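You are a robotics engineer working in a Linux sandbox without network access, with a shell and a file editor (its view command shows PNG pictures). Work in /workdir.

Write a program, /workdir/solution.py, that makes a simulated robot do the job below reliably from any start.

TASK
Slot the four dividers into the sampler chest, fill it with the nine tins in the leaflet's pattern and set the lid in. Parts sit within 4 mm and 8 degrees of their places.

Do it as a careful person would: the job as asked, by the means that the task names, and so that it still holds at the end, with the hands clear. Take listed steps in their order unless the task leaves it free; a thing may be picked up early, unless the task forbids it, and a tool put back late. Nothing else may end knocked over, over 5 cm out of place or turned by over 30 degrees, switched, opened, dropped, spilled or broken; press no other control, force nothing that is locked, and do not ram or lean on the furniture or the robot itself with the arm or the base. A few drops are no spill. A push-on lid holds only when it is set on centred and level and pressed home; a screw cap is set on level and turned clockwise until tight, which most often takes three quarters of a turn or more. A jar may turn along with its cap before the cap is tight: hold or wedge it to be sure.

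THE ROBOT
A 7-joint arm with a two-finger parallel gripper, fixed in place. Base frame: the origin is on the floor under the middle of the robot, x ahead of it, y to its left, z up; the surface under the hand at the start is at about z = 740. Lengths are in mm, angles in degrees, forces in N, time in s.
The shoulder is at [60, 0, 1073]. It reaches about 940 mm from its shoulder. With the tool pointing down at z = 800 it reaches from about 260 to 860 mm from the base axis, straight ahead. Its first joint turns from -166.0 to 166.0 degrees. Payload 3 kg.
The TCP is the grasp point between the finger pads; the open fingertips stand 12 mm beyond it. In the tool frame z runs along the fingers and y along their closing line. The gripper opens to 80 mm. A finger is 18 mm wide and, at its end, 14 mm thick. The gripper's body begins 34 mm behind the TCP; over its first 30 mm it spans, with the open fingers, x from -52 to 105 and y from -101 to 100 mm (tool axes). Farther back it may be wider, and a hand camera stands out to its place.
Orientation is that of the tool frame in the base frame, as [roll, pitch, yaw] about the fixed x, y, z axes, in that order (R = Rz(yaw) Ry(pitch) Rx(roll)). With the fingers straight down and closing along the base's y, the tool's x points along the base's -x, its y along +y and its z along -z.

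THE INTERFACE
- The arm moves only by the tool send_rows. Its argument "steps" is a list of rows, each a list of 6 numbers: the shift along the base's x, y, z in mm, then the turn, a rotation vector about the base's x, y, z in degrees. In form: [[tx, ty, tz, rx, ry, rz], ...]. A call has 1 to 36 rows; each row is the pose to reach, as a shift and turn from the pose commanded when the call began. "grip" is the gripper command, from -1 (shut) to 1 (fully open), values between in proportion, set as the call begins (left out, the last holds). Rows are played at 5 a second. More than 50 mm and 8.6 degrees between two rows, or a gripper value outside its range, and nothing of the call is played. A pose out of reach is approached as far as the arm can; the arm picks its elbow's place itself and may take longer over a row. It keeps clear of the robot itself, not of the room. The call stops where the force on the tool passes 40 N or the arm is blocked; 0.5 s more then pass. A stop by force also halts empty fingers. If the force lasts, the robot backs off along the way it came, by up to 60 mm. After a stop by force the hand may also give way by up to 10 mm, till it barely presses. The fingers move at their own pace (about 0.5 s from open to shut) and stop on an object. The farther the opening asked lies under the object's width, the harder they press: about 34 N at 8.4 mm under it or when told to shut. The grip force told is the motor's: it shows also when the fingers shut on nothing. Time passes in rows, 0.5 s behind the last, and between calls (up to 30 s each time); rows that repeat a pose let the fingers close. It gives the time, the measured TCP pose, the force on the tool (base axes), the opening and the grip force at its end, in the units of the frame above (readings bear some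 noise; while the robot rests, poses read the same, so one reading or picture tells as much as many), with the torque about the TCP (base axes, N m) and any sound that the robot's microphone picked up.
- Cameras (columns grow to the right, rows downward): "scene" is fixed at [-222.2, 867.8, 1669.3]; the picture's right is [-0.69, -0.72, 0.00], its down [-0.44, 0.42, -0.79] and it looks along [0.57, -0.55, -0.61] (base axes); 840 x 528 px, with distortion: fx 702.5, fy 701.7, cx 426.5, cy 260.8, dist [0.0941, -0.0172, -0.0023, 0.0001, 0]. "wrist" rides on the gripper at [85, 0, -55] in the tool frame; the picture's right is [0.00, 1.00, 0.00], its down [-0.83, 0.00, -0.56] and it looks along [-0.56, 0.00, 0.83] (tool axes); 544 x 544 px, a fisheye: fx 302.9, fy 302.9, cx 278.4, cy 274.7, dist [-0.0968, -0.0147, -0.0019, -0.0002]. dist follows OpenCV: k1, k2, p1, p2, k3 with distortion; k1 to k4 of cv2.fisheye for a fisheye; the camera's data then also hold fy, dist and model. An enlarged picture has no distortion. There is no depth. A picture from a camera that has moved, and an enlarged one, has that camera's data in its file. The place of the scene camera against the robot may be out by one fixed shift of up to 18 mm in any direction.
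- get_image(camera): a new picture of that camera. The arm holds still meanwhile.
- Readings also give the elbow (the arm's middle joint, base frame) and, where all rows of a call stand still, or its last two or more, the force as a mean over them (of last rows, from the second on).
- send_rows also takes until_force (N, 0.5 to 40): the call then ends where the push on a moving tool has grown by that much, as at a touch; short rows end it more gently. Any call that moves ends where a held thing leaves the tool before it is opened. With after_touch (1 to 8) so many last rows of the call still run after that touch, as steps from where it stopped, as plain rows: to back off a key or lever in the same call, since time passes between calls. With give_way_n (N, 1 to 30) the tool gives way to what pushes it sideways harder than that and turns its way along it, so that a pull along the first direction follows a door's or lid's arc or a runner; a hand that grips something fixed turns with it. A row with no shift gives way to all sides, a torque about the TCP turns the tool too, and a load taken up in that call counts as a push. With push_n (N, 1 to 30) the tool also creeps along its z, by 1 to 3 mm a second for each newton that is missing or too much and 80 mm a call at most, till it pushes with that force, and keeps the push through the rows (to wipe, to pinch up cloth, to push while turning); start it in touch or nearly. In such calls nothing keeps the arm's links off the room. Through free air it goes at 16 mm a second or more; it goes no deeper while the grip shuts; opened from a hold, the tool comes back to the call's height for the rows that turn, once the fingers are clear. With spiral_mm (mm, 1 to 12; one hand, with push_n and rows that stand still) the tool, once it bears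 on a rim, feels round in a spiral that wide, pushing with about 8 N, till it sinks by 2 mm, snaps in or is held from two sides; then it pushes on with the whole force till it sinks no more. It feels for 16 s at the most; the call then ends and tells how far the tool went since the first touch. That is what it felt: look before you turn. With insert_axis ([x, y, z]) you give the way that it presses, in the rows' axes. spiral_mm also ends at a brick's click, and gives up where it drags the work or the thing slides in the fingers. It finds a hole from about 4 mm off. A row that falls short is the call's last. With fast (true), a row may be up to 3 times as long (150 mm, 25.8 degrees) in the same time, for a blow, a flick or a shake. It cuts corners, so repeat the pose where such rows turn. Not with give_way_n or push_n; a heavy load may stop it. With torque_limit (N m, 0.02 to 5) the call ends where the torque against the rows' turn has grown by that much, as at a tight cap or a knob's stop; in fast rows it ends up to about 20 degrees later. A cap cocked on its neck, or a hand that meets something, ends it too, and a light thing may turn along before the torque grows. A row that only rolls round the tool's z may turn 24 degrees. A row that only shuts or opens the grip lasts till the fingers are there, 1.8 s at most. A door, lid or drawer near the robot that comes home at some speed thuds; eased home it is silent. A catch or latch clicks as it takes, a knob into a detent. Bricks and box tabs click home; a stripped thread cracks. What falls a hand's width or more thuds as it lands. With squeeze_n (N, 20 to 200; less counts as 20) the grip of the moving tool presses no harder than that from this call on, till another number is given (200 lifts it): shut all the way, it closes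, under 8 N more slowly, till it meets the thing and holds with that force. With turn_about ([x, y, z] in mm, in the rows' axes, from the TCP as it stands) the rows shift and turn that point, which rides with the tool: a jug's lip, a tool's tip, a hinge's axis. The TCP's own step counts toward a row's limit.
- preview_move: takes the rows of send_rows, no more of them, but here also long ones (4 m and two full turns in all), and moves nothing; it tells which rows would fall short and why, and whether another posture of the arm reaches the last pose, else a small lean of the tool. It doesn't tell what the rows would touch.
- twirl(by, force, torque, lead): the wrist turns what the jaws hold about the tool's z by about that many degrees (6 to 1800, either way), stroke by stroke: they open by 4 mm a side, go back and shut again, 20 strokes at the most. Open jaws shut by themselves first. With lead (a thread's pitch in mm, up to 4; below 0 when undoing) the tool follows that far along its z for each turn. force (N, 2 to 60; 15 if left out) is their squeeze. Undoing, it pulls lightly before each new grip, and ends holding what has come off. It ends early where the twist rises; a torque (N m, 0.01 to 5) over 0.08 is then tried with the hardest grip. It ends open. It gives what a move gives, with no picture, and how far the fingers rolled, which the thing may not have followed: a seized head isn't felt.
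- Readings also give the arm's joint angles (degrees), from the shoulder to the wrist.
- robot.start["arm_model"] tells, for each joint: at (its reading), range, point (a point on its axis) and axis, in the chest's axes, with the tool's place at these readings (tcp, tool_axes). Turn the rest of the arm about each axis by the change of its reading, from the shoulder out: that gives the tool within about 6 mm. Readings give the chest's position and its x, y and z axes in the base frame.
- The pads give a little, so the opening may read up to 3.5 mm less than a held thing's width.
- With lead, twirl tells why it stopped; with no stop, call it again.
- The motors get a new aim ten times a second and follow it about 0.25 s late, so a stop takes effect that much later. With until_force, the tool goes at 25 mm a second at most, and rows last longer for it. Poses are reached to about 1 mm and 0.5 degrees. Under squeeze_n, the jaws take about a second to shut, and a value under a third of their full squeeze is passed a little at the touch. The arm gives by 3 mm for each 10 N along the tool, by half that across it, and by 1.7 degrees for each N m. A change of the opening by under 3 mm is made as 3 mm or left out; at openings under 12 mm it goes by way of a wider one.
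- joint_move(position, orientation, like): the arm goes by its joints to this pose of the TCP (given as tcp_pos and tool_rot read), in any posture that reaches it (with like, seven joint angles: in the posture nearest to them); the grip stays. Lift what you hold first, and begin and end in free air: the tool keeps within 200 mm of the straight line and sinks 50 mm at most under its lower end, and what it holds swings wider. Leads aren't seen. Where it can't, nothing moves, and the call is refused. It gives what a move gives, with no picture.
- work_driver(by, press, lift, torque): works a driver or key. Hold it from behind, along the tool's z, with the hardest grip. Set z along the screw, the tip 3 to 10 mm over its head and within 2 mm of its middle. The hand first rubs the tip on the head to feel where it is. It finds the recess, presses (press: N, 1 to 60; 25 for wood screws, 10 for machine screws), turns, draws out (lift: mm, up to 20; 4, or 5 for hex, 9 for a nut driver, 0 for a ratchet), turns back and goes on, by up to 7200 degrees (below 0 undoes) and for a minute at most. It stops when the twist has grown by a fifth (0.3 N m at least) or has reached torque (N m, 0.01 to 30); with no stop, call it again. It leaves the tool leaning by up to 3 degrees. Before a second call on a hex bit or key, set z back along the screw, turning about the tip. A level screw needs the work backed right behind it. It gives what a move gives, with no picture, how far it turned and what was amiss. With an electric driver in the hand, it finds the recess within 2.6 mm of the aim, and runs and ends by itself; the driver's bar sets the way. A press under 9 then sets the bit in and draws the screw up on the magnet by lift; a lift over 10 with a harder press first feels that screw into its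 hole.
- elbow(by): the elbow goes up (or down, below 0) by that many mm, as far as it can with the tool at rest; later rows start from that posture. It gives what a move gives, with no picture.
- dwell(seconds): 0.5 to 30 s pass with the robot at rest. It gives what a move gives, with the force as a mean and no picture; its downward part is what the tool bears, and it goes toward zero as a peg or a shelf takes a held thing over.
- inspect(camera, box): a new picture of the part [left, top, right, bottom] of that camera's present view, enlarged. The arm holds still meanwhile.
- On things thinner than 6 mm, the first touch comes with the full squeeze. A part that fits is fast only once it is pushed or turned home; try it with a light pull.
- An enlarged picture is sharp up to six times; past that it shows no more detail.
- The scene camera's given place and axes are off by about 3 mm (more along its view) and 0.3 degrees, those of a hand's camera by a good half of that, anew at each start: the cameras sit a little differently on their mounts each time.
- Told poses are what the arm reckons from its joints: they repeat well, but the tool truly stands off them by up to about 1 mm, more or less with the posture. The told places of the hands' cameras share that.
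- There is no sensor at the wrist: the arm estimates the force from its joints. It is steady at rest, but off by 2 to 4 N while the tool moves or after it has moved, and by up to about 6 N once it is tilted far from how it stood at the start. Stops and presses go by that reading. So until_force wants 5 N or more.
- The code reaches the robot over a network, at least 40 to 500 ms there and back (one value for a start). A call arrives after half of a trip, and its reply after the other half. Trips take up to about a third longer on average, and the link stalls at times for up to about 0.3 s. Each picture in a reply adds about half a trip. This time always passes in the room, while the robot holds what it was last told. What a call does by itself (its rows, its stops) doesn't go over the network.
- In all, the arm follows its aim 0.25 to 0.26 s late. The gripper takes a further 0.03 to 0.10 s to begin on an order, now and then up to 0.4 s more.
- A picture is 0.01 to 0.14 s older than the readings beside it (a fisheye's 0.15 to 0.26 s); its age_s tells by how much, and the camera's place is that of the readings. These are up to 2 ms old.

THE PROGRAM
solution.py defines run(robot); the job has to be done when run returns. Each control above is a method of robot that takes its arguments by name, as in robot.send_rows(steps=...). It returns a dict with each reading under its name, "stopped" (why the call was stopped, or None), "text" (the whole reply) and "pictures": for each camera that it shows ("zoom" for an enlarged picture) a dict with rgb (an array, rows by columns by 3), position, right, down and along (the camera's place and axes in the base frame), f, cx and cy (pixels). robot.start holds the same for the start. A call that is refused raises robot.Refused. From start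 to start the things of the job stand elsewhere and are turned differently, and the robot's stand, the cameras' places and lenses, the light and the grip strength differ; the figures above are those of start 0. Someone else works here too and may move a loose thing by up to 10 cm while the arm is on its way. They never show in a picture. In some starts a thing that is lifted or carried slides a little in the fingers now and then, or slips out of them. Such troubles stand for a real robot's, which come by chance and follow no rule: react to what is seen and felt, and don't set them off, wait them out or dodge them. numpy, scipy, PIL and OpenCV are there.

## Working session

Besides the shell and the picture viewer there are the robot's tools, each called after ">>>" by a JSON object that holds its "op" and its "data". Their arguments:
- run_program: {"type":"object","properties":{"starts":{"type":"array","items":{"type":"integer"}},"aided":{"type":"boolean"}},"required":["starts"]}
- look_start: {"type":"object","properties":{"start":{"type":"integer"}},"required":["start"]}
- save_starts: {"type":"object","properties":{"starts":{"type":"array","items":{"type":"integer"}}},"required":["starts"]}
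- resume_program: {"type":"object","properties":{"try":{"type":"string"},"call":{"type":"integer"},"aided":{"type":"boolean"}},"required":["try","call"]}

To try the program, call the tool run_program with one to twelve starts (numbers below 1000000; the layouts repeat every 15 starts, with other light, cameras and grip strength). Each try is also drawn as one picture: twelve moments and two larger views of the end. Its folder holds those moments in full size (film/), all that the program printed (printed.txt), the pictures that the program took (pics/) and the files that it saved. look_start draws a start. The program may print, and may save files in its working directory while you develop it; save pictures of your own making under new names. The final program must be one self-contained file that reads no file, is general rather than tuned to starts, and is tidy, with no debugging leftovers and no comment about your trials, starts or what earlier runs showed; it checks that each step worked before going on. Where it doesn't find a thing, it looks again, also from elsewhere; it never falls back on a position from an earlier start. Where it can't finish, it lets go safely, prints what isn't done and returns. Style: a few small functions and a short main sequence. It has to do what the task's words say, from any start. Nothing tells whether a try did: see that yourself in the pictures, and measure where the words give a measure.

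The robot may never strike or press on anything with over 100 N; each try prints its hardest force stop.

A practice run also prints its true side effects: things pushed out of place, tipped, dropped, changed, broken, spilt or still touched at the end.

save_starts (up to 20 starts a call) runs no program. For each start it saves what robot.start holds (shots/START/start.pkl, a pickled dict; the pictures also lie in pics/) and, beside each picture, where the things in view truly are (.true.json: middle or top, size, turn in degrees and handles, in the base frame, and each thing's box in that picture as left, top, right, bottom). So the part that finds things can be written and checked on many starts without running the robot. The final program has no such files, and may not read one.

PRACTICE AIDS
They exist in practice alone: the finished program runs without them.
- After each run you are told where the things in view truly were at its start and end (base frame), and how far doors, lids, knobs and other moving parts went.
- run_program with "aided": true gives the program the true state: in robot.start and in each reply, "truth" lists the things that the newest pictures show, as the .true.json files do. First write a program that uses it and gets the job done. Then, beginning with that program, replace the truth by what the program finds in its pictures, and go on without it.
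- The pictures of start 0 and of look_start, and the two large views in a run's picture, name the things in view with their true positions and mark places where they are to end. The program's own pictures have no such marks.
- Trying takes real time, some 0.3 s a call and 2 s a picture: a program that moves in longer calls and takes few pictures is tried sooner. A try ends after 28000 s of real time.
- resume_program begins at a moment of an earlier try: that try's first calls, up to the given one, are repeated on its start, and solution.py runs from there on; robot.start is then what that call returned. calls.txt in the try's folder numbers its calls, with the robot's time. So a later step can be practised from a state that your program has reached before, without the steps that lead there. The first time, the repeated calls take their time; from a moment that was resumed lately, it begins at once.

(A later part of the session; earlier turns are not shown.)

View /tmp/long.png

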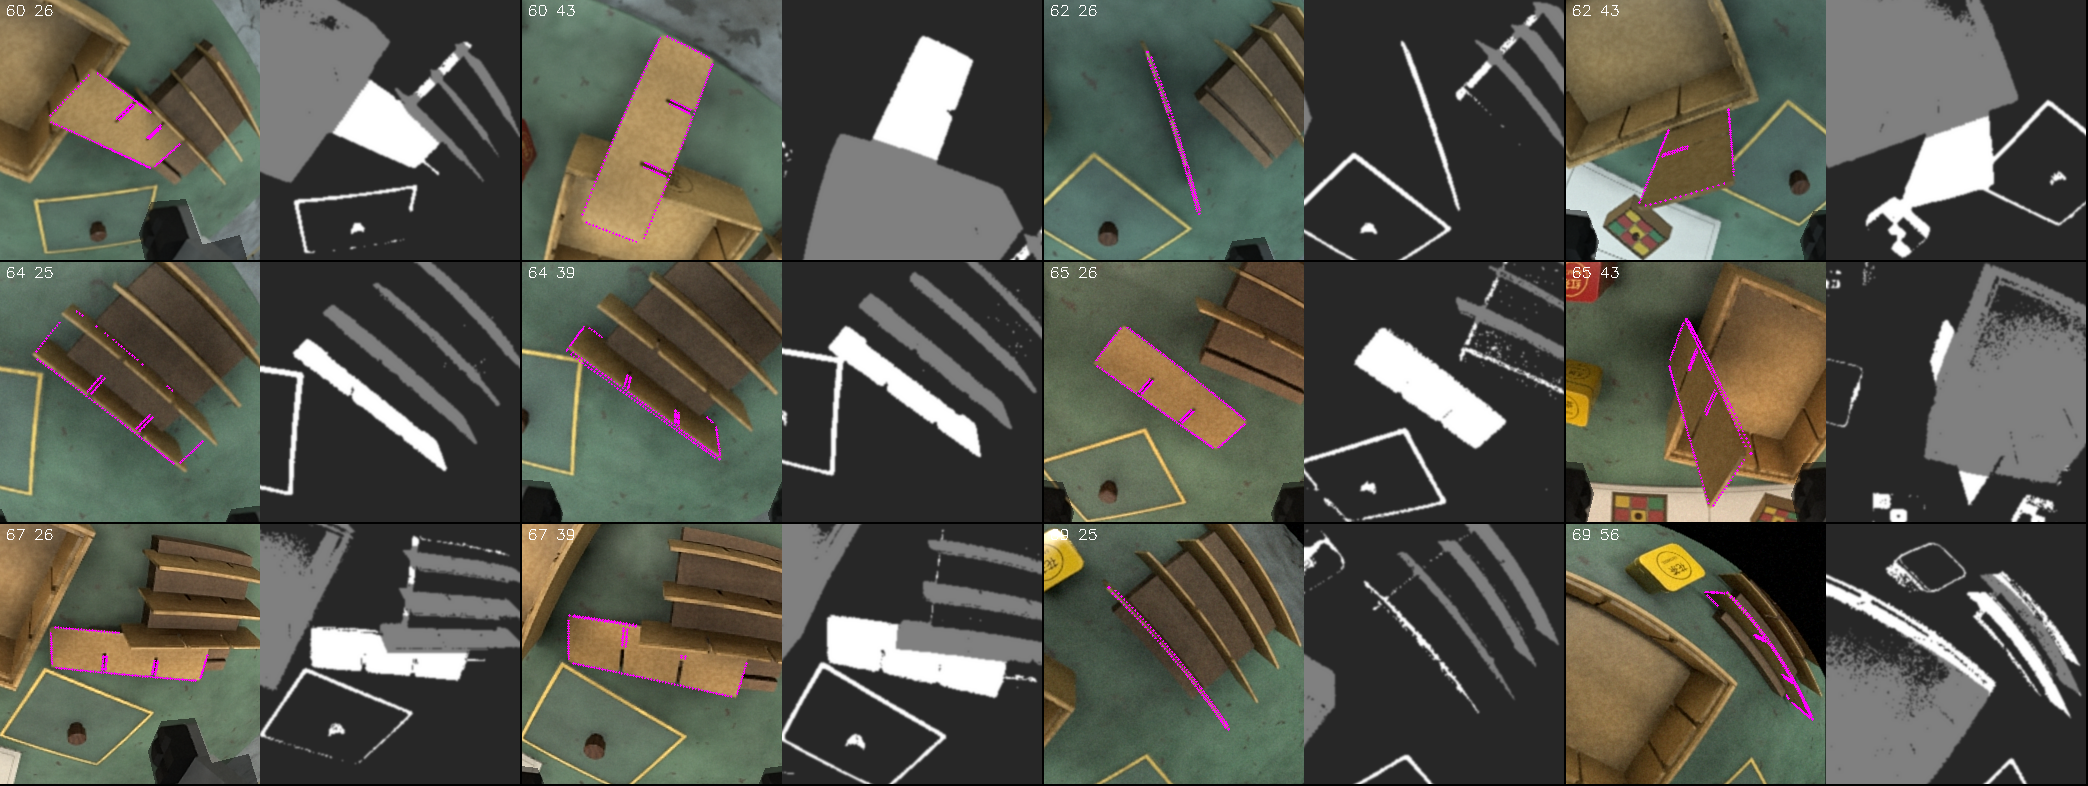

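```bash
cd /workdir; wc -l src/*; cat src/a_geometry.py src/b_vision.py
```

```text
  139 src/a_geometry.py
  277 src/b_vision.py
  137 src/c_arm.py
  280 src/d_bench.py
  379 src/e_steps.py
 1212 total
"""Assembles the tea sampler chest: four dividers, nine tins in the leaflet's pattern, the lid.

Poses are 4x4 matrices in the base frame (mm, degrees). A part's frame lies in the middle of its
foot, x along its length and z up. The hand's frame lies at the TCP, with z back along the
fingers, y along their closing line and x pointing away from the hand camera.
Shapes are arrays of boxes, each given by its lowest and its highest corner.
"""
import itertools
from dataclasses import dataclass, field

import cv2
import numpy as np
from scipy import fft, ndimage, spatial
from scipy.spatial.transform import Rotation

TABLE = 740.0
SHOULDER = np.array([60.0, 0.0, 1073.0])

CHEST = (184.3, 154.3, 72.0)
CHEST_WALL, CHEST_FLOOR, CHEST_LEDGE = 5.0, 5.0, 66.0
CELL_PITCH = (56.5, 46.5)
TIN = (50.0, 40.0, 58.0)
LONG, SHORT = (173.0, 3.0, 52.0), (143.0, 3.0, 52.0)
RACK, RACK_FLOOR = (120.0, 150.0, 22.0), 8.0
LID, KNOB = (173.0, 143.0, 4.0), (25.0, 25.0, 30.0)
SHEET, SHEET_LEAN = (423.0, 303.0), 30.0

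CHANCE = np.random.default_rng(0)


class Mishap(Exception):
    """A step did not go as planned; the text says what was seen or felt."""


# ---------------------------------------------------------------- poses and shapes

def pose(x=0.0, y=0.0, z=0.0, yaw=0.0, pitch=0.0, roll=0.0):
    T = np.eye(4)
    T[:3, :3] = Rotation.from_euler("ZXY", [yaw, roll, pitch], degrees=True).as_matrix()
    T[:3, 3] = x, y, z
    return T


def pivoted(turns, pivots, places):
    """Many poses: each has its turn and brings its pivot point to its place."""
    poses = np.tile(np.eye(4), (len(turns), 1, 1))
    poses[:, :3, :3], poses[:, :3, 3] = turns.as_matrix(), places - turns.apply(pivots)
    return poses


def apply(T, points):
    return np.asarray(points, float) @ T[:3, :3].T + T[:3, 3]


def between(A, B):
    """Pose B as seen from pose A."""
    return np.linalg.inv(A) @ B


def shifted(T, x=0.0, y=0.0, z=0.0):
    return pose(x, y, z) @ T


def blend(A, B, share):
    """The pose this share of the straight way from A to B."""
    D = between(A, B)
    D[:3, :3] = Rotation.from_rotvec(Rotation.from_matrix(D[:3, :3]).as_rotvec() * share).as_matrix()
    D[:3, 3] *= share
    return A @ D


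def apart(A, B):
    """Distance and angle between two poses."""
    D = between(A, B)
    return np.linalg.norm(D[:3, 3]), np.degrees(Rotation.from_matrix(D[:3, :3]).magnitude())


def near(A, B, distance, angle):
    return bool(np.all(np.less(apart(A, B), (distance, angle))))


def heading(T):
    return Rotation.from_matrix(T[:3, :3]).as_euler("ZXY", degrees=True)[0]


def upright(T):
    return T[2, 2] > 0.997


def bearing(point):
    return np.degrees(np.arctan2(point[1] - SHOULDER[1], point[0] - SHOULDER[0]))


def radial(distance, direction, z):
    """A pose at this distance and bearing from the arm's first joint, facing outward."""
    return pose(*SHOULDER[:2], z, direction) @ pose(distance)


def lattice(xs, ys, zs):
    return np.stack(np.meshgrid(xs, ys, zs, indexing="ij"), -1).reshape(-1, 3).astype(float)


def spread(low, high, step):
    """Points that fill a box, at most a step apart."""
    return lattice(*(np.linspace(a, b, int(np.ceil((b - a) / step)) + 1) for a, b in zip(low, high)))


def extent(size, margin=0.0):
    """The box of a part in its own frame."""
    x, y = size[0] / 2 + margin, size[1] / 2 + margin
    return np.array([(-x, -y, 0), (x, y, size[2])])


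def gaps(T, shape, points):
    """How far each point lies outside a shape that stands at T."""
    points = apply(np.linalg.inv(T), points)[..., None, :]
    outside = np.maximum(np.maximum(shape[:, 0] - points, points - shape[:, 1]), 0)
    return np.linalg.norm(outside, axis=-1).min(-1)


def lowest(T, shape):
    return T[2, 3] + (shape * T[2, :3]).min(1).sum(1).min()


def above(T, shape, height):
    """T moved up or down until the shape's lowest corner is at this height."""
    return shifted(T, z=height - lowest(T, shape))


def upper_side(T, shape):
    """Points on those faces of a shape that look upward."""
    points = apply(T, np.concatenate([spread(*box, 9) for box in shape]))
    return points[gaps(T, shape, points + [0, 0, 1]) > 0.3]


def clearance(T, shape, obstacles):
    """Least distance from a shape to the obstacle points and to the table."""
    nearby = obstacles[np.abs(obstacles - T[:3, 3]).max(1) < 260]
    return gaps(T, shape, nearby).min(initial=lowest(T, shape) - TABLE)
# ---------------------------------------------------------------- pictures

CAMERA, CAMERA_TILT, FAR = pose(-85, 0, 55), 34.2, 9999


class View:
    """A picture of the hand camera.

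    mount corrects the camera's told seat on the hand; depth tells how far each pixel sees freely.
    """

    def __init__(self, picture, hand, mount):
        self.lens, self.mount, self.seat = picture, mount, hand @ CAMERA
        axes = np.array([picture["right"], picture["down"], picture["along"]]).T
        told = pose(*picture["position"])
        told[:3, :3] = Rotation.from_matrix(axes).as_matrix()
        self.optics = between(self.seat, told)
        self.tones = np.log(picture["rgb"].astype(np.float32) + 8)
        self.depth = np.zeros(self.tones.shape[:2], np.float32)
        self.depth[2:-2, 2:-2] = FAR

    def pixels(self, points):
        q = apply(np.linalg.inv(self.seat @ self.mount @ self.optics), points)
        xy = q[..., :2] / np.maximum(q[..., 2:], 1e-3)
        if self.lens.get("model") == "fisheye":
            r = np.sqrt(xy[..., :1] ** 2 + xy[..., 1:] ** 2 + 1e-12)
            angle = np.arctan(r)
            xy = xy * angle * np.polyval([*self.lens["dist"][::-1], 1], angle ** 2) / r
        return np.clip(xy * self.lens["f"] + [self.lens["cx"] - 0.5, self.lens["cy"] - 0.5], -FAR, FAR)

    def hide(self, points):
        """Marks what lies behind the hull of these points as out of sight."""
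        cv2.fillConvexPoly(self.depth, cv2.convexHull(np.int32(self.pixels(points))), 0)

    def cells(self, points):
        column, row = np.moveaxis(np.int32(self.pixels(points)).clip(0, len(self.depth) - 1), -1, 0)
        return row, column

    def distances(self, points):
        """For each pixel, the distance to a solid given as close-set points."""
        points, distances = points[self.sees(points)], np.full_like(self.depth, FAR)
        np.minimum.at(distances, self.cells(points), np.linalg.norm(points - self.seat[:3, 3], axis=1))
        return ndimage.minimum_filter(distances, int(self.lens["f"] / 100) * 2 + 1)

    def sees(self, points):
        """Which points lie in the picture, inside the lens circle and behind nothing known."""
        local = apply(np.linalg.inv(self.seat @ pose(pitch=-CAMERA_TILT)), points)
        x, y, z = np.moveaxis(local, -1, 0)
        unhidden = np.linalg.norm(local, axis=-1) < self.depth[self.cells(points)]
        return unhidden & (np.hypot(x, y) < -1.7 * z) & (x < -0.85 * z)

    def shows(self, model):
        """Which samples of an edge model are in sight and turned to the camera."""
        sight = self.seat[:3, 3] - model[..., POINT, :]
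        front, beyond = ((model[..., face, :] * sight).sum(-1) for face in (FACE, BEYOND))
        return (front > 0.25 * np.linalg.norm(sight, axis=-1)) & (beyond <= 0) & self.sees(model[..., POINT, :])

    def sample(self, points, image=None):
        """Logarithmic RGB, or an image of the same size, at a two-dimensional array of points."""
        image, uv = self.tones if image is None else image, np.float32(self.pixels(points))
        return cv2.remap(image, uv, None, cv2.INTER_LINEAR, borderMode=cv2.BORDER_REPLICATE)


def raster(T, half_x, half_y, step):
    """A grid of points in the plane of T."""
    x, y = np.meshgrid(np.arange(-half_x, half_x, step), np.arange(-half_y, half_y, step))
    return apply(T, np.stack([x, y, 0 * x], -1))


def table_tone(views):
    """The table's colour, which all other colours are judged against."""
    tones = np.concatenate([view.tones[60:340:3, 100:440:3].reshape(-1, 3) for view in views])
    greenness = tones[:, 1] - (tones[:, 0] + tones[:, 2]) / 2
    return np.median(tones[greenness > np.percentile(greenness, 70)], axis=0)


def has_colour(tones, table, colour):
    red, green, blue = np.moveaxis(tones - table, -1, 0)
    warm, cool = red - green, blue - green
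    return {"red": (warm > 0.62) & (cool > 0.25 - 0.65 * warm),
            "yellow": (warm > 0.15) & (warm < 0.65) & (cool < -0.7),
            "green": (warm < -0.12) & (cool < -0.1),
            "brown": (warm > 0.3) & (cool < 0.02),
            "wood": (warm > 0.2) & (warm < 0.6) & (cool < -0.12) & (cool > -0.65),
            "gold": (warm > 0.15) & (warm < 0.6) & (cool < -0.15) & (green > 0.1),
            "table": (np.abs(warm) < 0.1) & (np.abs(cool) < 0.1),
            "white": (green > 0.3) & (warm > 0.08) & (cool > -0.05)}[colour]


def columns(views, points, colour, heights):
    """Over a raster: the share of views in which the column of these heights has the colour."""
    table, votes, count = table_tone(views), 0, 0
    for view in views:
        layers = [points + [0, 0, height] for height in heights]
        hits = np.mean([has_colour(view.sample(layer), table, colour) for layer in layers], 0)
        seen = view.sees(layers[0]) & view.sees(layers[-1])
        votes, count = votes + seen * (hits > 0.7), count + seen
    return votes / np.maximum(count, 1)


# ---------------------------------------------------------------- edge models
# A model is an array of edge samples, each of five vectors: its point, the way across the edge,
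# the normal of its face, that of the face beyond the edge (which has to be out of sight; zero for
# print), and the tint that falls off across the edge (zero where any change of colour counts).

POINT, ACROSS, FACE, BEYOND, TINT = range(5)
ANY, WOOD, GOLD = (0, 0, 0), (1, 0, 0), (1, 0.3, -0.6)
PAINT_TINT = {"red": (1, -1, 0), "green": (-1, 1, 0), "yellow": (1, 0, -1)}
PRINT_TINT = {"red": (0, 1, 0), "green": (1, 0, 0), "yellow": (-0.7, -0.7, 0)}


def moved(T, model):
    """The model at a pose, or at each of many poses."""
    placed = np.broadcast_to(model, T.shape[:-2] + model.shape).copy()
    placed[..., :TINT, :] = np.einsum("...ij,skj->...ski", T[..., :3, :3], model[:, :TINT], optimize=True)
    placed[..., POINT, :] += T[..., None, :3, 3]
    return placed


def edge_pair(length, width, tint, step=3.0, rim=False):
    """Two edges along x, a width apart; the tint lies between them, or outside if width < 0."""
    return np.array([[(x, side * width / 2, 0), (0, side, 0), (0, 0, 1), (0, side * rim, 0), tint]
                     for side in (-1, 1) for x in np.linspace(-length / 2, length / 2, int(length / step) + 2)])


def outline(length, width, z, tint, step=3.0, rim=False):
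    sides = edge_pair(max(abs(length) - 10, 1), width, tint, step, rim)
    ends = edge_pair(max(abs(width) - 10, 1), length, tint, step, rim)
    return np.r_[moved(pose(z=z), sides), moved(pose(z=z, yaw=90), ends)]


def ring(radius, tint):
    dash = edge_pair(0, 0.95, tint)[::2]
    return np.concatenate([moved(pose(yaw=turn) @ pose(y=radius), dash) for turn in np.arange(0, 360, 7.5)])


def side_face(size, quarter):
    """The frame in the middle of a box's side: x along it, y up and z out of it."""
    return pose(yaw=90 * quarter) @ pose(0, -size[1 - quarter % 2] / 2, size[2] / 2, roll=90)


def tin_outline(colour):
    size, paint = (48.4, 38.4, TIN[2]), PAINT_TINT[colour]
    end = outline(*size[:2], 0, paint, 1.5, rim=True)
    sides = [moved(side_face(size, quarter), outline(size[quarter % 2] - 1.5, size[2] - 1, 0, paint, 1.5, rim=True))
             for quarter in range(4)]
    return np.concatenate([moved(pose(z=size[2]), end), moved(pose(roll=180), end)] + sides)


def tin_marks(colour):
    """The rings printed on a tin's top and wide sides, and the seam of its cap."""
    ink, sides = PRINT_TINT[colour], [side_face(TIN, quarter) @ pose(z=-0.3) for quarter in range(4)]
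    return np.concatenate([moved(pose(z=TIN[2]), ring(14.72, ink))]
                          + [moved(side @ pose(y=-6.8), ring(14.1, ink)) for side in sides[::2]]
                          + [moved(side @ pose(y=14), edge_pair(26, 1.3, ink, 1)) for side in sides])


def divider_outline(size):
    side = outline(size[0], size[2], 0, (1.5, 0, -1))
    return np.concatenate([moved(side_face(size, quarter), side) for quarter in (0, 2)])


def divider_marks(size, notch_x, notch_y):
    """A divider's narrow top, and the notches in its sides."""
    notch = moved(pose(yaw=90), edge_pair(18, -3.6, WOOD, 2))
    return np.concatenate([outline(*size, WOOD), moved(pose(z=size[2], yaw=90), edge_pair(1, size[0], WOOD, 0.3))]
                          + [moved(side_face(size, quarter) @ pose(x, notch_y), notch)
                             for quarter in (0, 2) for x in (-notch_x, notch_x)])


CHEST_RIM = outline(*CHEST, WOOD, rim=True)
CHEST_BAND = np.r_[CHEST_RIM, outline(10 - CHEST[0], 10 - CHEST[1], CHEST[2], WOOD)]
RACK_RIM = outline(*RACK, (1, -1, 0), rim=True)
LID_FRAME = np.r_[outline(170.3, 140.3, LID[2], GOLD), outline(-160.6, -130.6, LID[2], GOLD)]
SHEET_FACE = pose(roll=90 - SHEET_LEAN) @ pose(y=SHEET[1] / 2)
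SHEET_BORDER = moved(SHEET_FACE, outline(*SHEET, 0, (0.4, 0.2, 0.4), step=6))


# ---------------------------------------------------------------- matching and fitting

def slope_field(views, points, tint):
    """Direction of the tint's fall over a raster as complex numbers, averaged over the views."""
    total, count = 0, 1e-3
    for view in views:
        tone = cv2.GaussianBlur(view.sample(points) @ np.float32(tint), (0, 0), 0.8)
        dy, dx = np.gradient(-tone)
        seen = ndimage.binary_erosion(view.sees(points), iterations=2)
        total = total + seen * (dx + 1j * dy) / (np.hypot(dx, dy) + 0.03)
        count = count + seen
    return total / np.maximum(count, 1)


def match(views, model, T, half_x, half_y, step, yaws=(0,)):
    """Searches the plane of T for a flat model; gives the best pose and its score (0 to 1)."""
    size = np.linalg.norm(model[:, POINT, :2], axis=1).max() + 2 * step
    points = raster(T @ pose(z=model[0, POINT, 2]), half_x + size, half_y + size, step)
    shape = [fft.next_fast_len(n) for n in points.shape[:2]]
    tints, kinds = np.unique(model[:, TINT], axis=0, return_inverse=True)
    fields = fft.fft2(np.complex64([slope_field(views, points, tint) for tint in tints]), shape)
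    rim, best = int(size / step), (-1.0, T)
    for yaw in yaws:
        turned = moved(pose(yaw=yaw), model)
        cells = np.round(turned[:, POINT, 1::-1] / step).astype(int)
        kernels = np.zeros_like(fields)
        np.add.at(kernels, (kinds.ravel(), *cells.T), turned[:, ACROSS] @ [1, 1j, 0])
        scores = fft.ifft2((fields * fft.fft2(kernels).conj()).sum(0)).real / len(model)
        scores = scores[rim:points.shape[0] - rim, rim:points.shape[1] - rim]
        row, column = np.unravel_index(scores.argmax(), scores.shape)
        if scores[row, column] > best[0]:
            x, y = apply(np.linalg.inv(T), points[row + rim, column + rim])[:2]
            best = float(scores[row, column]), T @ pose(x, y, 0, yaw)
    return best[1], best[0]


def fall(change, tints):
    """How much of a change of colour is a fall of the tints."""
    return np.where(tints.any(-1), -(change * tints).sum(-1), np.linalg.norm(change, axis=-1))


def find_edges(view, model, reach):
    """Looks across each edge sample; gives the offsets and strengths of the edges there."""
    offsets = np.linspace(-reach, reach, 41)
    points = model[:, None, POINT] + offsets[:, None] * model[:, None, ACROSS]
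    pixel = np.linalg.norm(np.diff(view.pixels(points[:, 19:21]), axis=1), axis=-1)
    blur = np.clip(0.9 / (np.median(pixel) + 1e-9), 1, 5)
    change = ndimage.gaussian_filter1d(view.sample(points), blur, 1, order=1, mode="nearest")
    slopes = fall(change, model[:, None, TINT])
    peak = (slopes * (1 - 0.3 * (offsets / reach) ** 2)).argmax(1).clip(1, 39)
    before, at, after = (slopes[np.arange(len(model)), peak + k] for k in (-1, 0, 1))
    fine = np.clip((after - before) / (4 * at - 2 * before - 2 * after + 1e-9), -1, 1)
    return offsets[peak] + fine * reach / 20, np.where((peak > 1) & (peak < 39), at * blur * 2.5, 0)


def edge_errors(view, model, T, reach):
    """Finds the model's edges; gives a function of the pose that tells how far off they lie."""
    placed = moved(T, model)
    shown = view.shows(placed)
    offset, strength = find_edges(view, placed, reach)
    found = shown & (strength > 0.04)
    across, along = placed[found, ACROSS], np.cross(placed[found, ACROSS], placed[found, FACE])
    point = placed[found, POINT] + offset[found, None] * across
    uv = view.pixels(point)
    normal = (view.pixels(point + 0.1 * along) - uv) @ [[0, 1], [-1, 0]]
    normal /= np.abs(((view.pixels(point + 0.1 * across) - uv) * normal).sum(1))[:, None] * 10 + 1e-9
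    return lambda P: ((view.pixels(apply(P, model[found, POINT])) - uv) * normal).sum(1), shown.sum()


def fit(views, model, T, give, reaches, about=None, mount_give=(0,) * 6):
    """Fits a pose to the edges in the views; gives it and the share of the edges that agree.

    give is how far each of the six pose numbers may plausibly be off, in the frame about.
    With mount_give the camera's seat on the hand is fitted as well.
    """
    about = T if about is None else about
    local, mount = between(about, T), views[0].mount
    scale = np.r_[give, mount_give]

    def posed(x):
        for view in views:
            view.mount = mount @ pose(*(x * scale)[6:])
        return about @ pose(*(x * scale)[:6]) @ local

    x, free = np.zeros(12), np.eye(12)[scale > 0]
    for reach in reaches:
        measures, shown = zip(*(edge_errors(view, model, posed(x), reach) for view in views))

        def errors(x):
            P = posed(x)
            return np.concatenate([measure(P) for measure in measures]) / reach

        for _ in range(4):
            error = errors(x)
            slopes = np.array([errors(x + 0.01 * step) - error for step in free]) / 0.01
            weighted = slopes / (1 + (5 * error) ** 2)
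            x -= np.linalg.solve(weighted @ slopes.T + np.eye(len(free)), weighted @ error + free @ x) @ free
    agreeing = (np.abs(errors(x)) < 1 / 3).sum()
    return posed(x), agreeing / max(sum(shown), 40)
```

```bash
cd /workdir; cat src/c_arm.py
```

```text
# ---------------------------------------------------------------- the hand's shape and reach

BODY_BOXES = np.array([[(-34, -101, 34), (52, 101, 130)],
                       [(-105, -25, 34), (-34, 25, 100)],
                       [(-70, -70, 130), (70, 70, 300)]])


def finger_boxes(gap):
    y = gap / 2
    one = np.array([[(-9, y, -12), (9, y + 14, 11)], [(-11, y + 3, 11), (11, y + 30, 34)]])
    return np.concatenate([one, np.sort(one * [1, -1, 1], axis=1)])


def polar(T):
    """Distance, bearing and height of the TCP; twist, lean and roll of the hand."""
    yaw, roll, pitch = Rotation.from_matrix(T[:3, :3]).as_euler("ZXY", degrees=True)
    direction = bearing(T[:3, 3])
    twist = (yaw - direction + 135) % 360 - 135
    return np.array([np.hypot(*(T[:2, 3] - SHOULDER[:2])), direction, T[2, 3], twist, pitch, roll])


def strain(T):
    """How hard a pose of the hand is for the arm: 0 when easy, over 1 when out of reach."""
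    x, y, z = (SHOULDER - T[:3, 3]) @ T[:3, :3]
    stretch = np.hypot(np.hypot(x, y) - 88, z - 207)
    twist = (135 - np.degrees(np.arctan2(-y, -x))) % 360 - 135
    return max(0, (stretch - 680) / 32, (360 - stretch) / 80, (abs(twist - 45) - 125) / 27)


def sweep(A, B, bulge):
    """Rows from A to B round the arm's first joint, bulging inward and upward by so much."""
    a, b = polar(A), polar(B)

    def rows(count):
        shares = np.linspace(0, 1, count + 1)[:, None]
        way = a + shares * (b - a) + np.sin(np.pi * shares) * [-bulge[0], 0, bulge[1], 0, 0, 0]
        return [radial(*p[:3]) @ pose(0, 0, 0, *p[3:]) for p in way]

    steps = [np.divide(apart(P, Q), (36, 7.5)).max() for P, Q in itertools.pairwise(rows(12))]
    return rows(int(max(steps) * 12) + 1)[1:]


# ---------------------------------------------------------------- the arm

class Arm:
    """Moves the hand and takes its pictures; load is the part held, hold the hand's pose on it."""

    def __init__(self, robot):
        self.robot, self.mount, self.load, self.hold = robot, np.eye(4), None, None
        self.note(robot.start)
        self.aim = self.hand
        self.finder = View(robot.start["pictures"]["wrist"], self.hand, self.mount)

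    def note(self, reply):
        tool = Rotation.from_euler("xyz", [reply["tool_rot"]], degrees=True)
        self.hand = pivoted(tool, np.zeros(3), reply["tcp_pos"])[0] @ pose(pitch=180)
        self.gap = reply["finger_gap"]

    def play(self, poses, **options):
        """Goes through the poses; tells whether it came to the last one."""
        for first in range(0, len(poses), 36):
            batch, gap = poses[first:first + 36], self.gap
            turns = Rotation.from_matrix([P[:3, :3] @ self.aim[:3, :3].T for P in batch])
            rows = np.c_[[P[:3, 3] - self.aim[:3, 3] for P in batch], turns.as_rotvec(degrees=True)]
            reply = self.robot.send_rows(steps=rows.tolist(), **options)
            self.note(reply)
            arrived = not reply["stopped"] and near(self.hand, batch[-1], 4, 3)
            steady = arrived and near(self.hand, batch[-1], 1.3, 0.7)
            self.aim = blend(batch[-1], self.hand, 0.2) if steady else self.hand
            if self.load and (self.gap < max(gap / 2, 1) or "left the tool" in str(reply["stopped"])):
                self.unload()
                raise Mishap("it left the fingers")
            if not arrived:
                return False
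        return True

    def slide(self, T, step=15.0, **options):
        """Goes straight to T; tells whether it got there."""
        count = int(np.divide(apart(self.aim, T), (step, 5)).max()) + 1
        return self.play([blend(self.aim, T, (k + 1) / count) for k in range(count)], **options)

    def feel(self, T, step=4.0):
        """Goes slowly toward T and stops at a touch; gives how far over T it ends."""
        self.slide(T, step, until_force=10)
        return self.hand[2, 3] - T[2, 3]

    def grip(self, gap):
        self.play([self.aim], grip=min(gap / 40 - 1, 1))

    def shape(self):
        return np.r_[finger_boxes(self.gap), BODY_BOXES]

    def held(self):
        """The pose of the load."""
        return self.hand @ np.linalg.inv(self.hold)

    def unload(self):
        self.load.pose, self.load = self.held(), None

    def over(self, T, height):
        """T moved up or down until the hand and its load just clear this height."""
        depth = lowest(T, self.shape())
        if self.load:
            depth = min(depth, lowest(T @ np.linalg.inv(self.hold), self.load.kind.shape))
        return shifted(T, z=height - depth)

    def room(self, T, obstacles):
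        """Clearance of the hand and its load with the hand at T."""
        room = clearance(T, self.shape(), obstacles)
        if self.load:
            room = min(room, clearance(T @ np.linalg.inv(self.hold), self.load.kind.shape, obstacles))
        return room

    def travel(self, T, obstacles, **options):
        """Goes to T through free air by the least detour that keeps its distance."""
        wanted = min(self.room(self.aim, obstacles), self.room(T, obstacles), 18) - 3
        for bulge in sorted(itertools.product((0, 40, 90, 150, 230), (0, 25, 70, 150)), key=sum):
            way = sweep(self.aim, T, bulge)
            if all(strain(P) < 1.1 and self.room(P, obstacles) >= wanted for P in way[:-1]):
                if self.play(way + [T], **options):
                    return
                raise Mishap("the arm was stopped on its way")
        raise Mishap("there is no free way for the arm")

    def look(self, points=None):
        """A new picture, enlarged on the points where they fill little of it."""
        self.finder.seat = self.hand @ CAMERA
        uv = self.finder.pixels(points).clip(0, 543) if points is not None else None
        if uv is not None and 8 < np.ptp(uv, axis=0).min() and np.ptp(uv, axis=0).max() < 340:
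            box = np.int32([uv.min(0), uv.max(0)]).ravel().tolist()
            picture = self.robot.inspect(camera="wrist", box=box)["pictures"]["zoom"]
        else:
            picture = self.robot.get_image(camera="wrist")["pictures"]["wrist"]
        view = View(picture, self.hand, self.mount)
        for box in finger_boxes(self.gap):
            view.hide(apply(self.hand, spread(*box, 50)))
        return view
```

```bash
cd /workdir; cat src/d_bench.py
```

```text
# ---------------------------------------------------------------- the parts

CUBE = Rotation.create_group("O")
LEANS = (0, 12, -12, 22, -22, 30, -30, 38, -38, 45, -45)
DEPTHS = (20, 12, 4.5)


@dataclass(eq=False)
class Hold:
    """A way to hold a part: a spot on one of its faces, and the hand's pose on that spot."""
    spot: np.ndarray
    hand: np.ndarray
    width: float
    cost: float


@dataclass(eq=False)
class Kind:
    name: str
    colour: str
    shape: np.ndarray
    outline: np.ndarray
    marks: np.ndarray
    holds: list

    def __post_init__(self):
        self.model, self.height = np.r_[self.outline, self.marks], self.shape[:, 1, 2].max()
        self.top = self.model[self.model[:, FACE, 2] > 0.9]


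@dataclass(eq=False)
class Part:
    """A loose part. It is lost while its pose is a guess; shunned are the grips that failed on it."""
    kind: Kind
    pose: np.ndarray
    lost: bool = False
    shunned: list = field(default_factory=list)

    def __post_init__(self):
        self.origin = self.pose


def holds_at(spots, shape):
    """All holds at these spots (frame, width between the pads, cost), the soundest first."""
    points, holds = np.concatenate([spread(*box, 6) for box in shape]), []
    for lean, depth in itertools.product(LEANS, DEPTHS):
        hand = above(pose(pitch=lean), finger_boxes(0), -depth)
        flaw = max(lean / 30, -lean / 15) + (DEPTHS[0] - depth) / 4
        holds += [Hold(spot, hand, width, cost + flaw) for spot, width, cost in spots
                  if gaps(spot @ hand, BODY_BOXES, points).min() > 3]
    return sorted(holds, key=lambda hold: hold.cost)


def box_holds(size):
    """The holds on all faces of a box that fit between the fingers."""
    spots = []
    for turn in pivoted(CUBE, np.zeros(3), (0, 0, size[2] / 2)):
        length, width, height = size @ np.abs(turn[:3, :3])
        for shift in (0, -0.326, 0.326, -0.44, 0.44) if width < 70 else ():
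            spots.append((turn @ pose(shift * length, 0, height / 2), width, 16 * shift ** 2 + 1 - turn[2, 2]))
    return holds_at(spots, extent(size)[None])


LONG_DIVIDER, SHORT_DIVIDER = DIVIDERS = [
    Kind(name, "wood", extent(size)[None], divider_outline(size), divider_marks(size, *notch), box_holds(size))
    for name, size, notch in (("long divider", LONG, (28.25, 13)), ("short divider", SHORT, (23.25, -13)))]
TIN_HOLDS = box_holds(TIN)
TINS = {colour: Kind(f"{colour} tin", colour, extent(TIN)[None], tin_outline(colour), tin_marks(colour), TIN_HOLDS)
        for colour in PAINT_TINT}
LID_SHAPE = np.array([extent(LID), extent(KNOB)])
COVER = Kind("lid", "gold", LID_SHAPE, LID_FRAME, LID_FRAME[:0],
             holds_at([(pose(z=KNOB[2], yaw=turn), KNOB[0], 0) for turn in range(0, 360, 30)], LID_SHAPE))

CELLS = [(column, row) for row in (1, 0, -1) for column in (-1, 0, 1)]
RACK_SLOTS = [(kind, pose(0, y, RACK_FLOOR))
              for kind, y in ((LONG_DIVIDER, 60), (LONG_DIVIDER, 20), (SHORT_DIVIDER, -20), (SHORT_DIVIDER, -60))]
CHEST_SHAPE = np.array([extent((*CHEST[:2], CHEST_FLOOR))] + [
    np.sort(apply(side_face(CHEST, quarter), [(-x, -y, -CHEST_WALL), (x, y, 0)]), axis=0)
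    for quarter in range(4) for x, y in [(CHEST[quarter % 2] / 2, CHEST[2] / 2)]])


# ---------------------------------------------------------------- finding things from above

def find_flat(views, model, area, what, turn=180):
    T, score = match(views, model, area, 330, 600, 2, range(0, turn, 3))
    if score < 0.3:
        raise Mishap(f"the {what} is not to be seen")
    return fit(views, model, T, (5, 5, 0, 3, 0, 0), (5, 3))[0]


def find_leaflet(views, area):
    """The pose of the leaflet's foot: the spot where a white sheet best fills its outline."""
    table = table_tone(views)
    inside = lattice(np.linspace(-195, 195, 6), np.linspace(-135, 135, 4), [0])
    beside = lattice((-230, 230), (-135, -45, 45), [0])
    front = lattice(np.linspace(-195, 195, 6), [-20], [0])
    probes = np.r_[apply(SHEET_FACE, np.r_[inside, beside]), front]
    weights = np.r_[np.ones(len(inside)), -1.5 * np.ones(len(beside) + len(front))]
    spots = raster(area @ pose(200), 300, 400, 20).reshape(-1, 1, 3)
    best = (-np.inf, None)
    for yaw in heading(area) - 90 + np.arange(-60, 61, 6):
        points = spots + apply(pose(yaw=yaw), probes)
        scores = sum((view.sees(points) & has_colour(view.sample(points), table, "white")) @ weights
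                     for view in views)
        if scores.max() > best[0]:
            best = scores.max(), pose(*spots[scores.argmax(), 0], yaw)
    T, share = fit(views, SHEET_BORDER, best[1], (15, 15, 0, 5, 0, 0), (25, 12, 6))
    if share < 0.3:
        raise Mishap("the leaflet is not to be seen")
    return T


def read_pattern(views, leaflet):
    """The colour of each cell in the leaflet's plan of the chest from above."""
    inks = {"green": (0.1, -0.1), "red": (0.58, 0.0), "yellow": (0.35, -0.4)}
    patches = np.array([(101 + 26 * column, -105 + 21.5 * row, 0) for column, row in CELLS])
    points = apply(leaflet @ SHEET_FACE, patches[:, None] + lattice((-8, 8), (-6, 0, 6), [0]))
    tones = [view.sample(points) for view in views if view.sees(points).all()]
    if not tones:
        raise Mishap("the leaflet's plan is hidden")
    tones = np.median(np.concatenate(tones, 1), 1) - table_tone(views)
    return [min(inks, key=lambda ink: np.hypot(*(np.subtract(inks[ink], (r - g, b - g)))))
            for r, g, b in tones]


def find_tins(views, area, kind, count):
    """The clearest tins of a kind that stand on the table."""
    points, found = raster(area, 380, 620, 3), []
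    votes = ndimage.gaussian_filter(columns(views, points, kind.colour, (12, 25, 38, 50)), 3)
    peaks, last = ndimage.label((votes == ndimage.maximum_filter(votes, 25)) & (votes > 0.25))
    for peak in range(1, last + 1):
        T, score = match(views, kind.top, pose(*points[peaks == peak][0]), 26, 26, 1, range(0, 180, 6))
        if score > 0.17:
            found.append((score, Part(kind, T)))
    if len(found) < count:
        raise Mishap(f"a {kind.name} is not to be seen")
    return [part for _, part in sorted(found, key=lambda entry: -entry[0])[:count]]


def find_tall_things(views, area, known):
    """Points on the carton: brown columns that stand clear of the known things."""
    points = raster(area, 500, 700, 12)
    tall = ndimage.binary_opening(columns(views, points, "brown", (30, 60, 90, 120)) > 0.7, np.ones((3, 3)))
    for T, radius in known:
        tall &= np.linalg.norm(points - T[:3, 3], axis=-1) > radius
    return points[tall] + [0, 0, 135]


def find_bare_table(views, area):
    """Points of bare table within easy reach."""
    points = raster(area, 300, 450, 10)
    bare = ndimage.minimum_filter(ndimage.median_filter(columns(views, points, "table", [0]), 3), 7)
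    distance = np.linalg.norm(points[..., :2] - SHOULDER[:2], axis=-1)
    return points[(bare > 0.4) & (distance > 440) & (distance < 720)]


class Bench:
    """What is known of the table: the chest, the loose parts and what else is in the way."""

    def __init__(self, views, area):
        chest = find_flat(views, CHEST_BAND, area, "chest")
        self.chest = chest if chest[:3, 1] @ area[:3, 0] > 0 else chest @ pose(yaw=180)
        leaflet = find_leaflet(views, area)
        self.pattern, self.placed = read_pattern(views, leaflet), []
        dividers = np.concatenate([moved(T, kind.top) for kind, T in RACK_SLOTS])
        self.rack = find_flat(views, dividers, area, "rack", 360)
        self.parts = [Part(kind, self.rack @ T) for kind, T in RACK_SLOTS]
        self.parts.append(Part(COVER, find_flat(views, LID_FRAME, area, "lid")))
        for colour, kind in TINS.items():
            self.parts += find_tins(views, area, kind, self.pattern.count(colour))
        sheet = apply(leaflet @ SHEET_FACE, spread((-215, -150, 0), (215, 155, 0), 15))
        known = [(self.chest, 170), (self.rack, 160)] + [(part.pose, 60) for part in self.parts]
        self.fixtures = np.r_[sheet, find_tall_things(views, area, known)]
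        self.bare = find_bare_table(views, area)

    def refresh(self, views):
        """Measures anew those of the known things that the views show well."""
        def refit(model, T):
            found, share = fit(views, model, T, (3, 3, 0, 2, 0, 0), (6, 3))
            return found if share > 0.5 else T

        self.chest, self.rack = refit(CHEST_RIM, self.chest), refit(RACK_RIM, self.rack)
        for part in self.parts:
            part.pose = part.pose if part.lost else refit(part.kind.top, part.pose)

    def solids(self, but=None):
        """Pose, shape and colour of the chest, the rack and all parts but one."""
        return ([(self.chest, CHEST_SHAPE, "wood"), (self.rack, extent(RACK)[None], "brown")]
                + [(self.chest @ seat, kind.shape, kind.colour) for kind, seat in self.placed]
                + [(part.pose, part.kind.shape, part.kind.colour) for part in self.parts if part is not but])

    def obstacles(self, but=None):
        return np.concatenate([upper_side(T, shape) for T, shape, _ in self.solids(but)] + [self.fixtures])

    def free_spots(self, part):
        """The roomiest spots of bare table, well apart."""
        room, spots = spatial.KDTree(self.obstacles(but=part)[:, :2]).query(self.bare[:, :2])[0], []
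        while len(spots) < 3 and room.max(initial=0) > 45:
            spots.append(pose(*self.bare[room.argmax()]))
            room[np.linalg.norm(self.bare - spots[-1][:3, 3], axis=1) < 100] = 0
        return spots


# ---------------------------------------------------------------- finding a part that lies anyhow

class Search:
    """Looks for a part in any pose: it has to cover what shows its colour and is nothing known."""

    def __init__(self, views, kind, solids):
        self.views, self.kind, self.middle = views, kind, np.array([0, 0, kind.height / 2])
        self.probes = CHANCE.choice(kind.outline, 120)
        self.probes[:, POINT] -= CHANCE.uniform(1, 4 if kind is COVER else 18, (120, 1)) * self.probes[:, ACROSS]
        self.evidence, table = [], table_tone(views)
        clouds = [(apply(T, spread(*box, 3)), colour) for T, shape, colour in solids for box in shape if colour != "gold"]
        alike = [cloud for cloud, colour in clouds if colour == kind.colour.replace("gold", "wood")]
        for view in views:
            unknown = view.distances(np.concatenate(alike + [np.zeros((0, 3))])) == FAR
            evidence = np.where(has_colour(view.tones, table, kind.colour), unknown, -0.7)
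            self.evidence.append(cv2.GaussianBlur(np.float32(evidence), (0, 0), 1))
            view.depth = np.minimum(view.depth, view.distances(np.concatenate([cloud for cloud, _ in clouds])) + 10)

    def support(self, points):
        """What each view says for or against the part being at these points."""
        return np.array([view.sees(points) * view.sample(points, evidence)
                         for view, evidence in zip(self.views, self.evidence)])

    def likeness(self, poses):
        probes = moved(poses, self.probes)
        sights = np.array([view.seat[:3, 3] - probes[..., POINT, :] for view in self.views])
        facing = (sights * probes[..., FACE, :]).sum(-1) / np.linalg.norm(sights, axis=-1)
        return (np.maximum(facing, 0) * self.support(probes[..., POINT, :])).sum(0).mean(1)

    def on_table(self, poses):
        depths = (self.kind.shape[0] * poses[:, None, 2, :3]).min(1).sum(1)
        poses[:, 2, 3] = np.maximum(poses[:, 2, 3], TABLE - 1 - depths)
        return poses

    def climb(self, poses, step, keep):
        """Improves the best of the poses by random nudges; gives them, the best first."""
        poses = poses[np.argsort(-self.likeness(poses))[:keep]]
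        scores, levers = self.likeness(poses), np.linalg.norm(self.kind.shape[0, 1] * (1 - np.eye(3)), axis=1)
        for _ in range(30):
            nudges = CHANCE.normal(size=(keep, 6)) * step * CHANCE.choice([0, 0.4, 1.5], (keep, 6))
            pivots = CHANCE.choice(self.probes[:, POINT], keep)
            turns = Rotation.from_rotvec(nudges[:, 3:] / levers)
            tried = self.on_table(poses @ pivoted(turns, pivots, pivots + nudges[:, :3]))
            gains = np.maximum(self.likeness(tried) - scores, 0)
            poses[gains > 0], scores = tried[gains > 0], scores + gains
        return poses[np.argsort(-scores)]

    def guesses(self, space, count=10000):
        """The likeliest poses in a space that differ from each other."""
        spots, guesses = space[self.support(space).sum(0) > 1.4], []
        if len(spots):
            tilts = Rotation.from_rotvec(CHANCE.normal(size=(count, 3)) * CHANCE.choice([0, 0.4], (count, 1)))
            yaws = Rotation.from_euler("z", CHANCE.uniform(0, 2 * np.pi, (count, 1)))
            turns = tilts * yaws * CUBE[CHANCE.integers(len(CUBE), size=count)]
            poses = self.on_table(pivoted(turns, CHANCE.choice(self.probes[:, POINT], count), CHANCE.choice(spots, count)))
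            for step, keep in ((10, 500), (5, 200), (2.5, 100)):
                poses = self.climb(poses, step, keep)
            while len(poses) and len(guesses) < 4:
                guesses.append(poses[0])
                middles = poses[:, :3, :3] @ self.middle + poses[:, :3, 3]
                poses = poses[np.linalg.norm(middles - middles[0], axis=1) > 5]
        return guesses

    def best_of(self, guesses):
        """Fits each guess to the edges; gives the best pose, its share of edges and its likeness."""
        poses, shares = map(np.array, zip(*(
            fit(self.views, self.kind.model, T, (3, 3, 3, 4, 4, 4), (6, 3), about=T @ pose(*self.middle))
            for T in guesses)))
        likeness = self.likeness(poses)
        best = np.argmax(shares + 2 * likeness / max(likeness.max(), 0.2) - 0.1 * (poses[:, 2, 2] < -0.9))
        return poses[best], shares[best], likeness[best]

    def result(self, guesses):
        """The best of the guesses, turned over in whichever way shows the part's marks."""
        T, size = self.best_of(guesses)[0], np.ptp(self.kind.shape[0], axis=0)
        flips = pivoted(CUBE, self.middle, self.middle)
        return self.best_of(T @ flips[np.abs(size @ np.abs(flips[:, :3, :3]) - size).max(1) < 20])
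```

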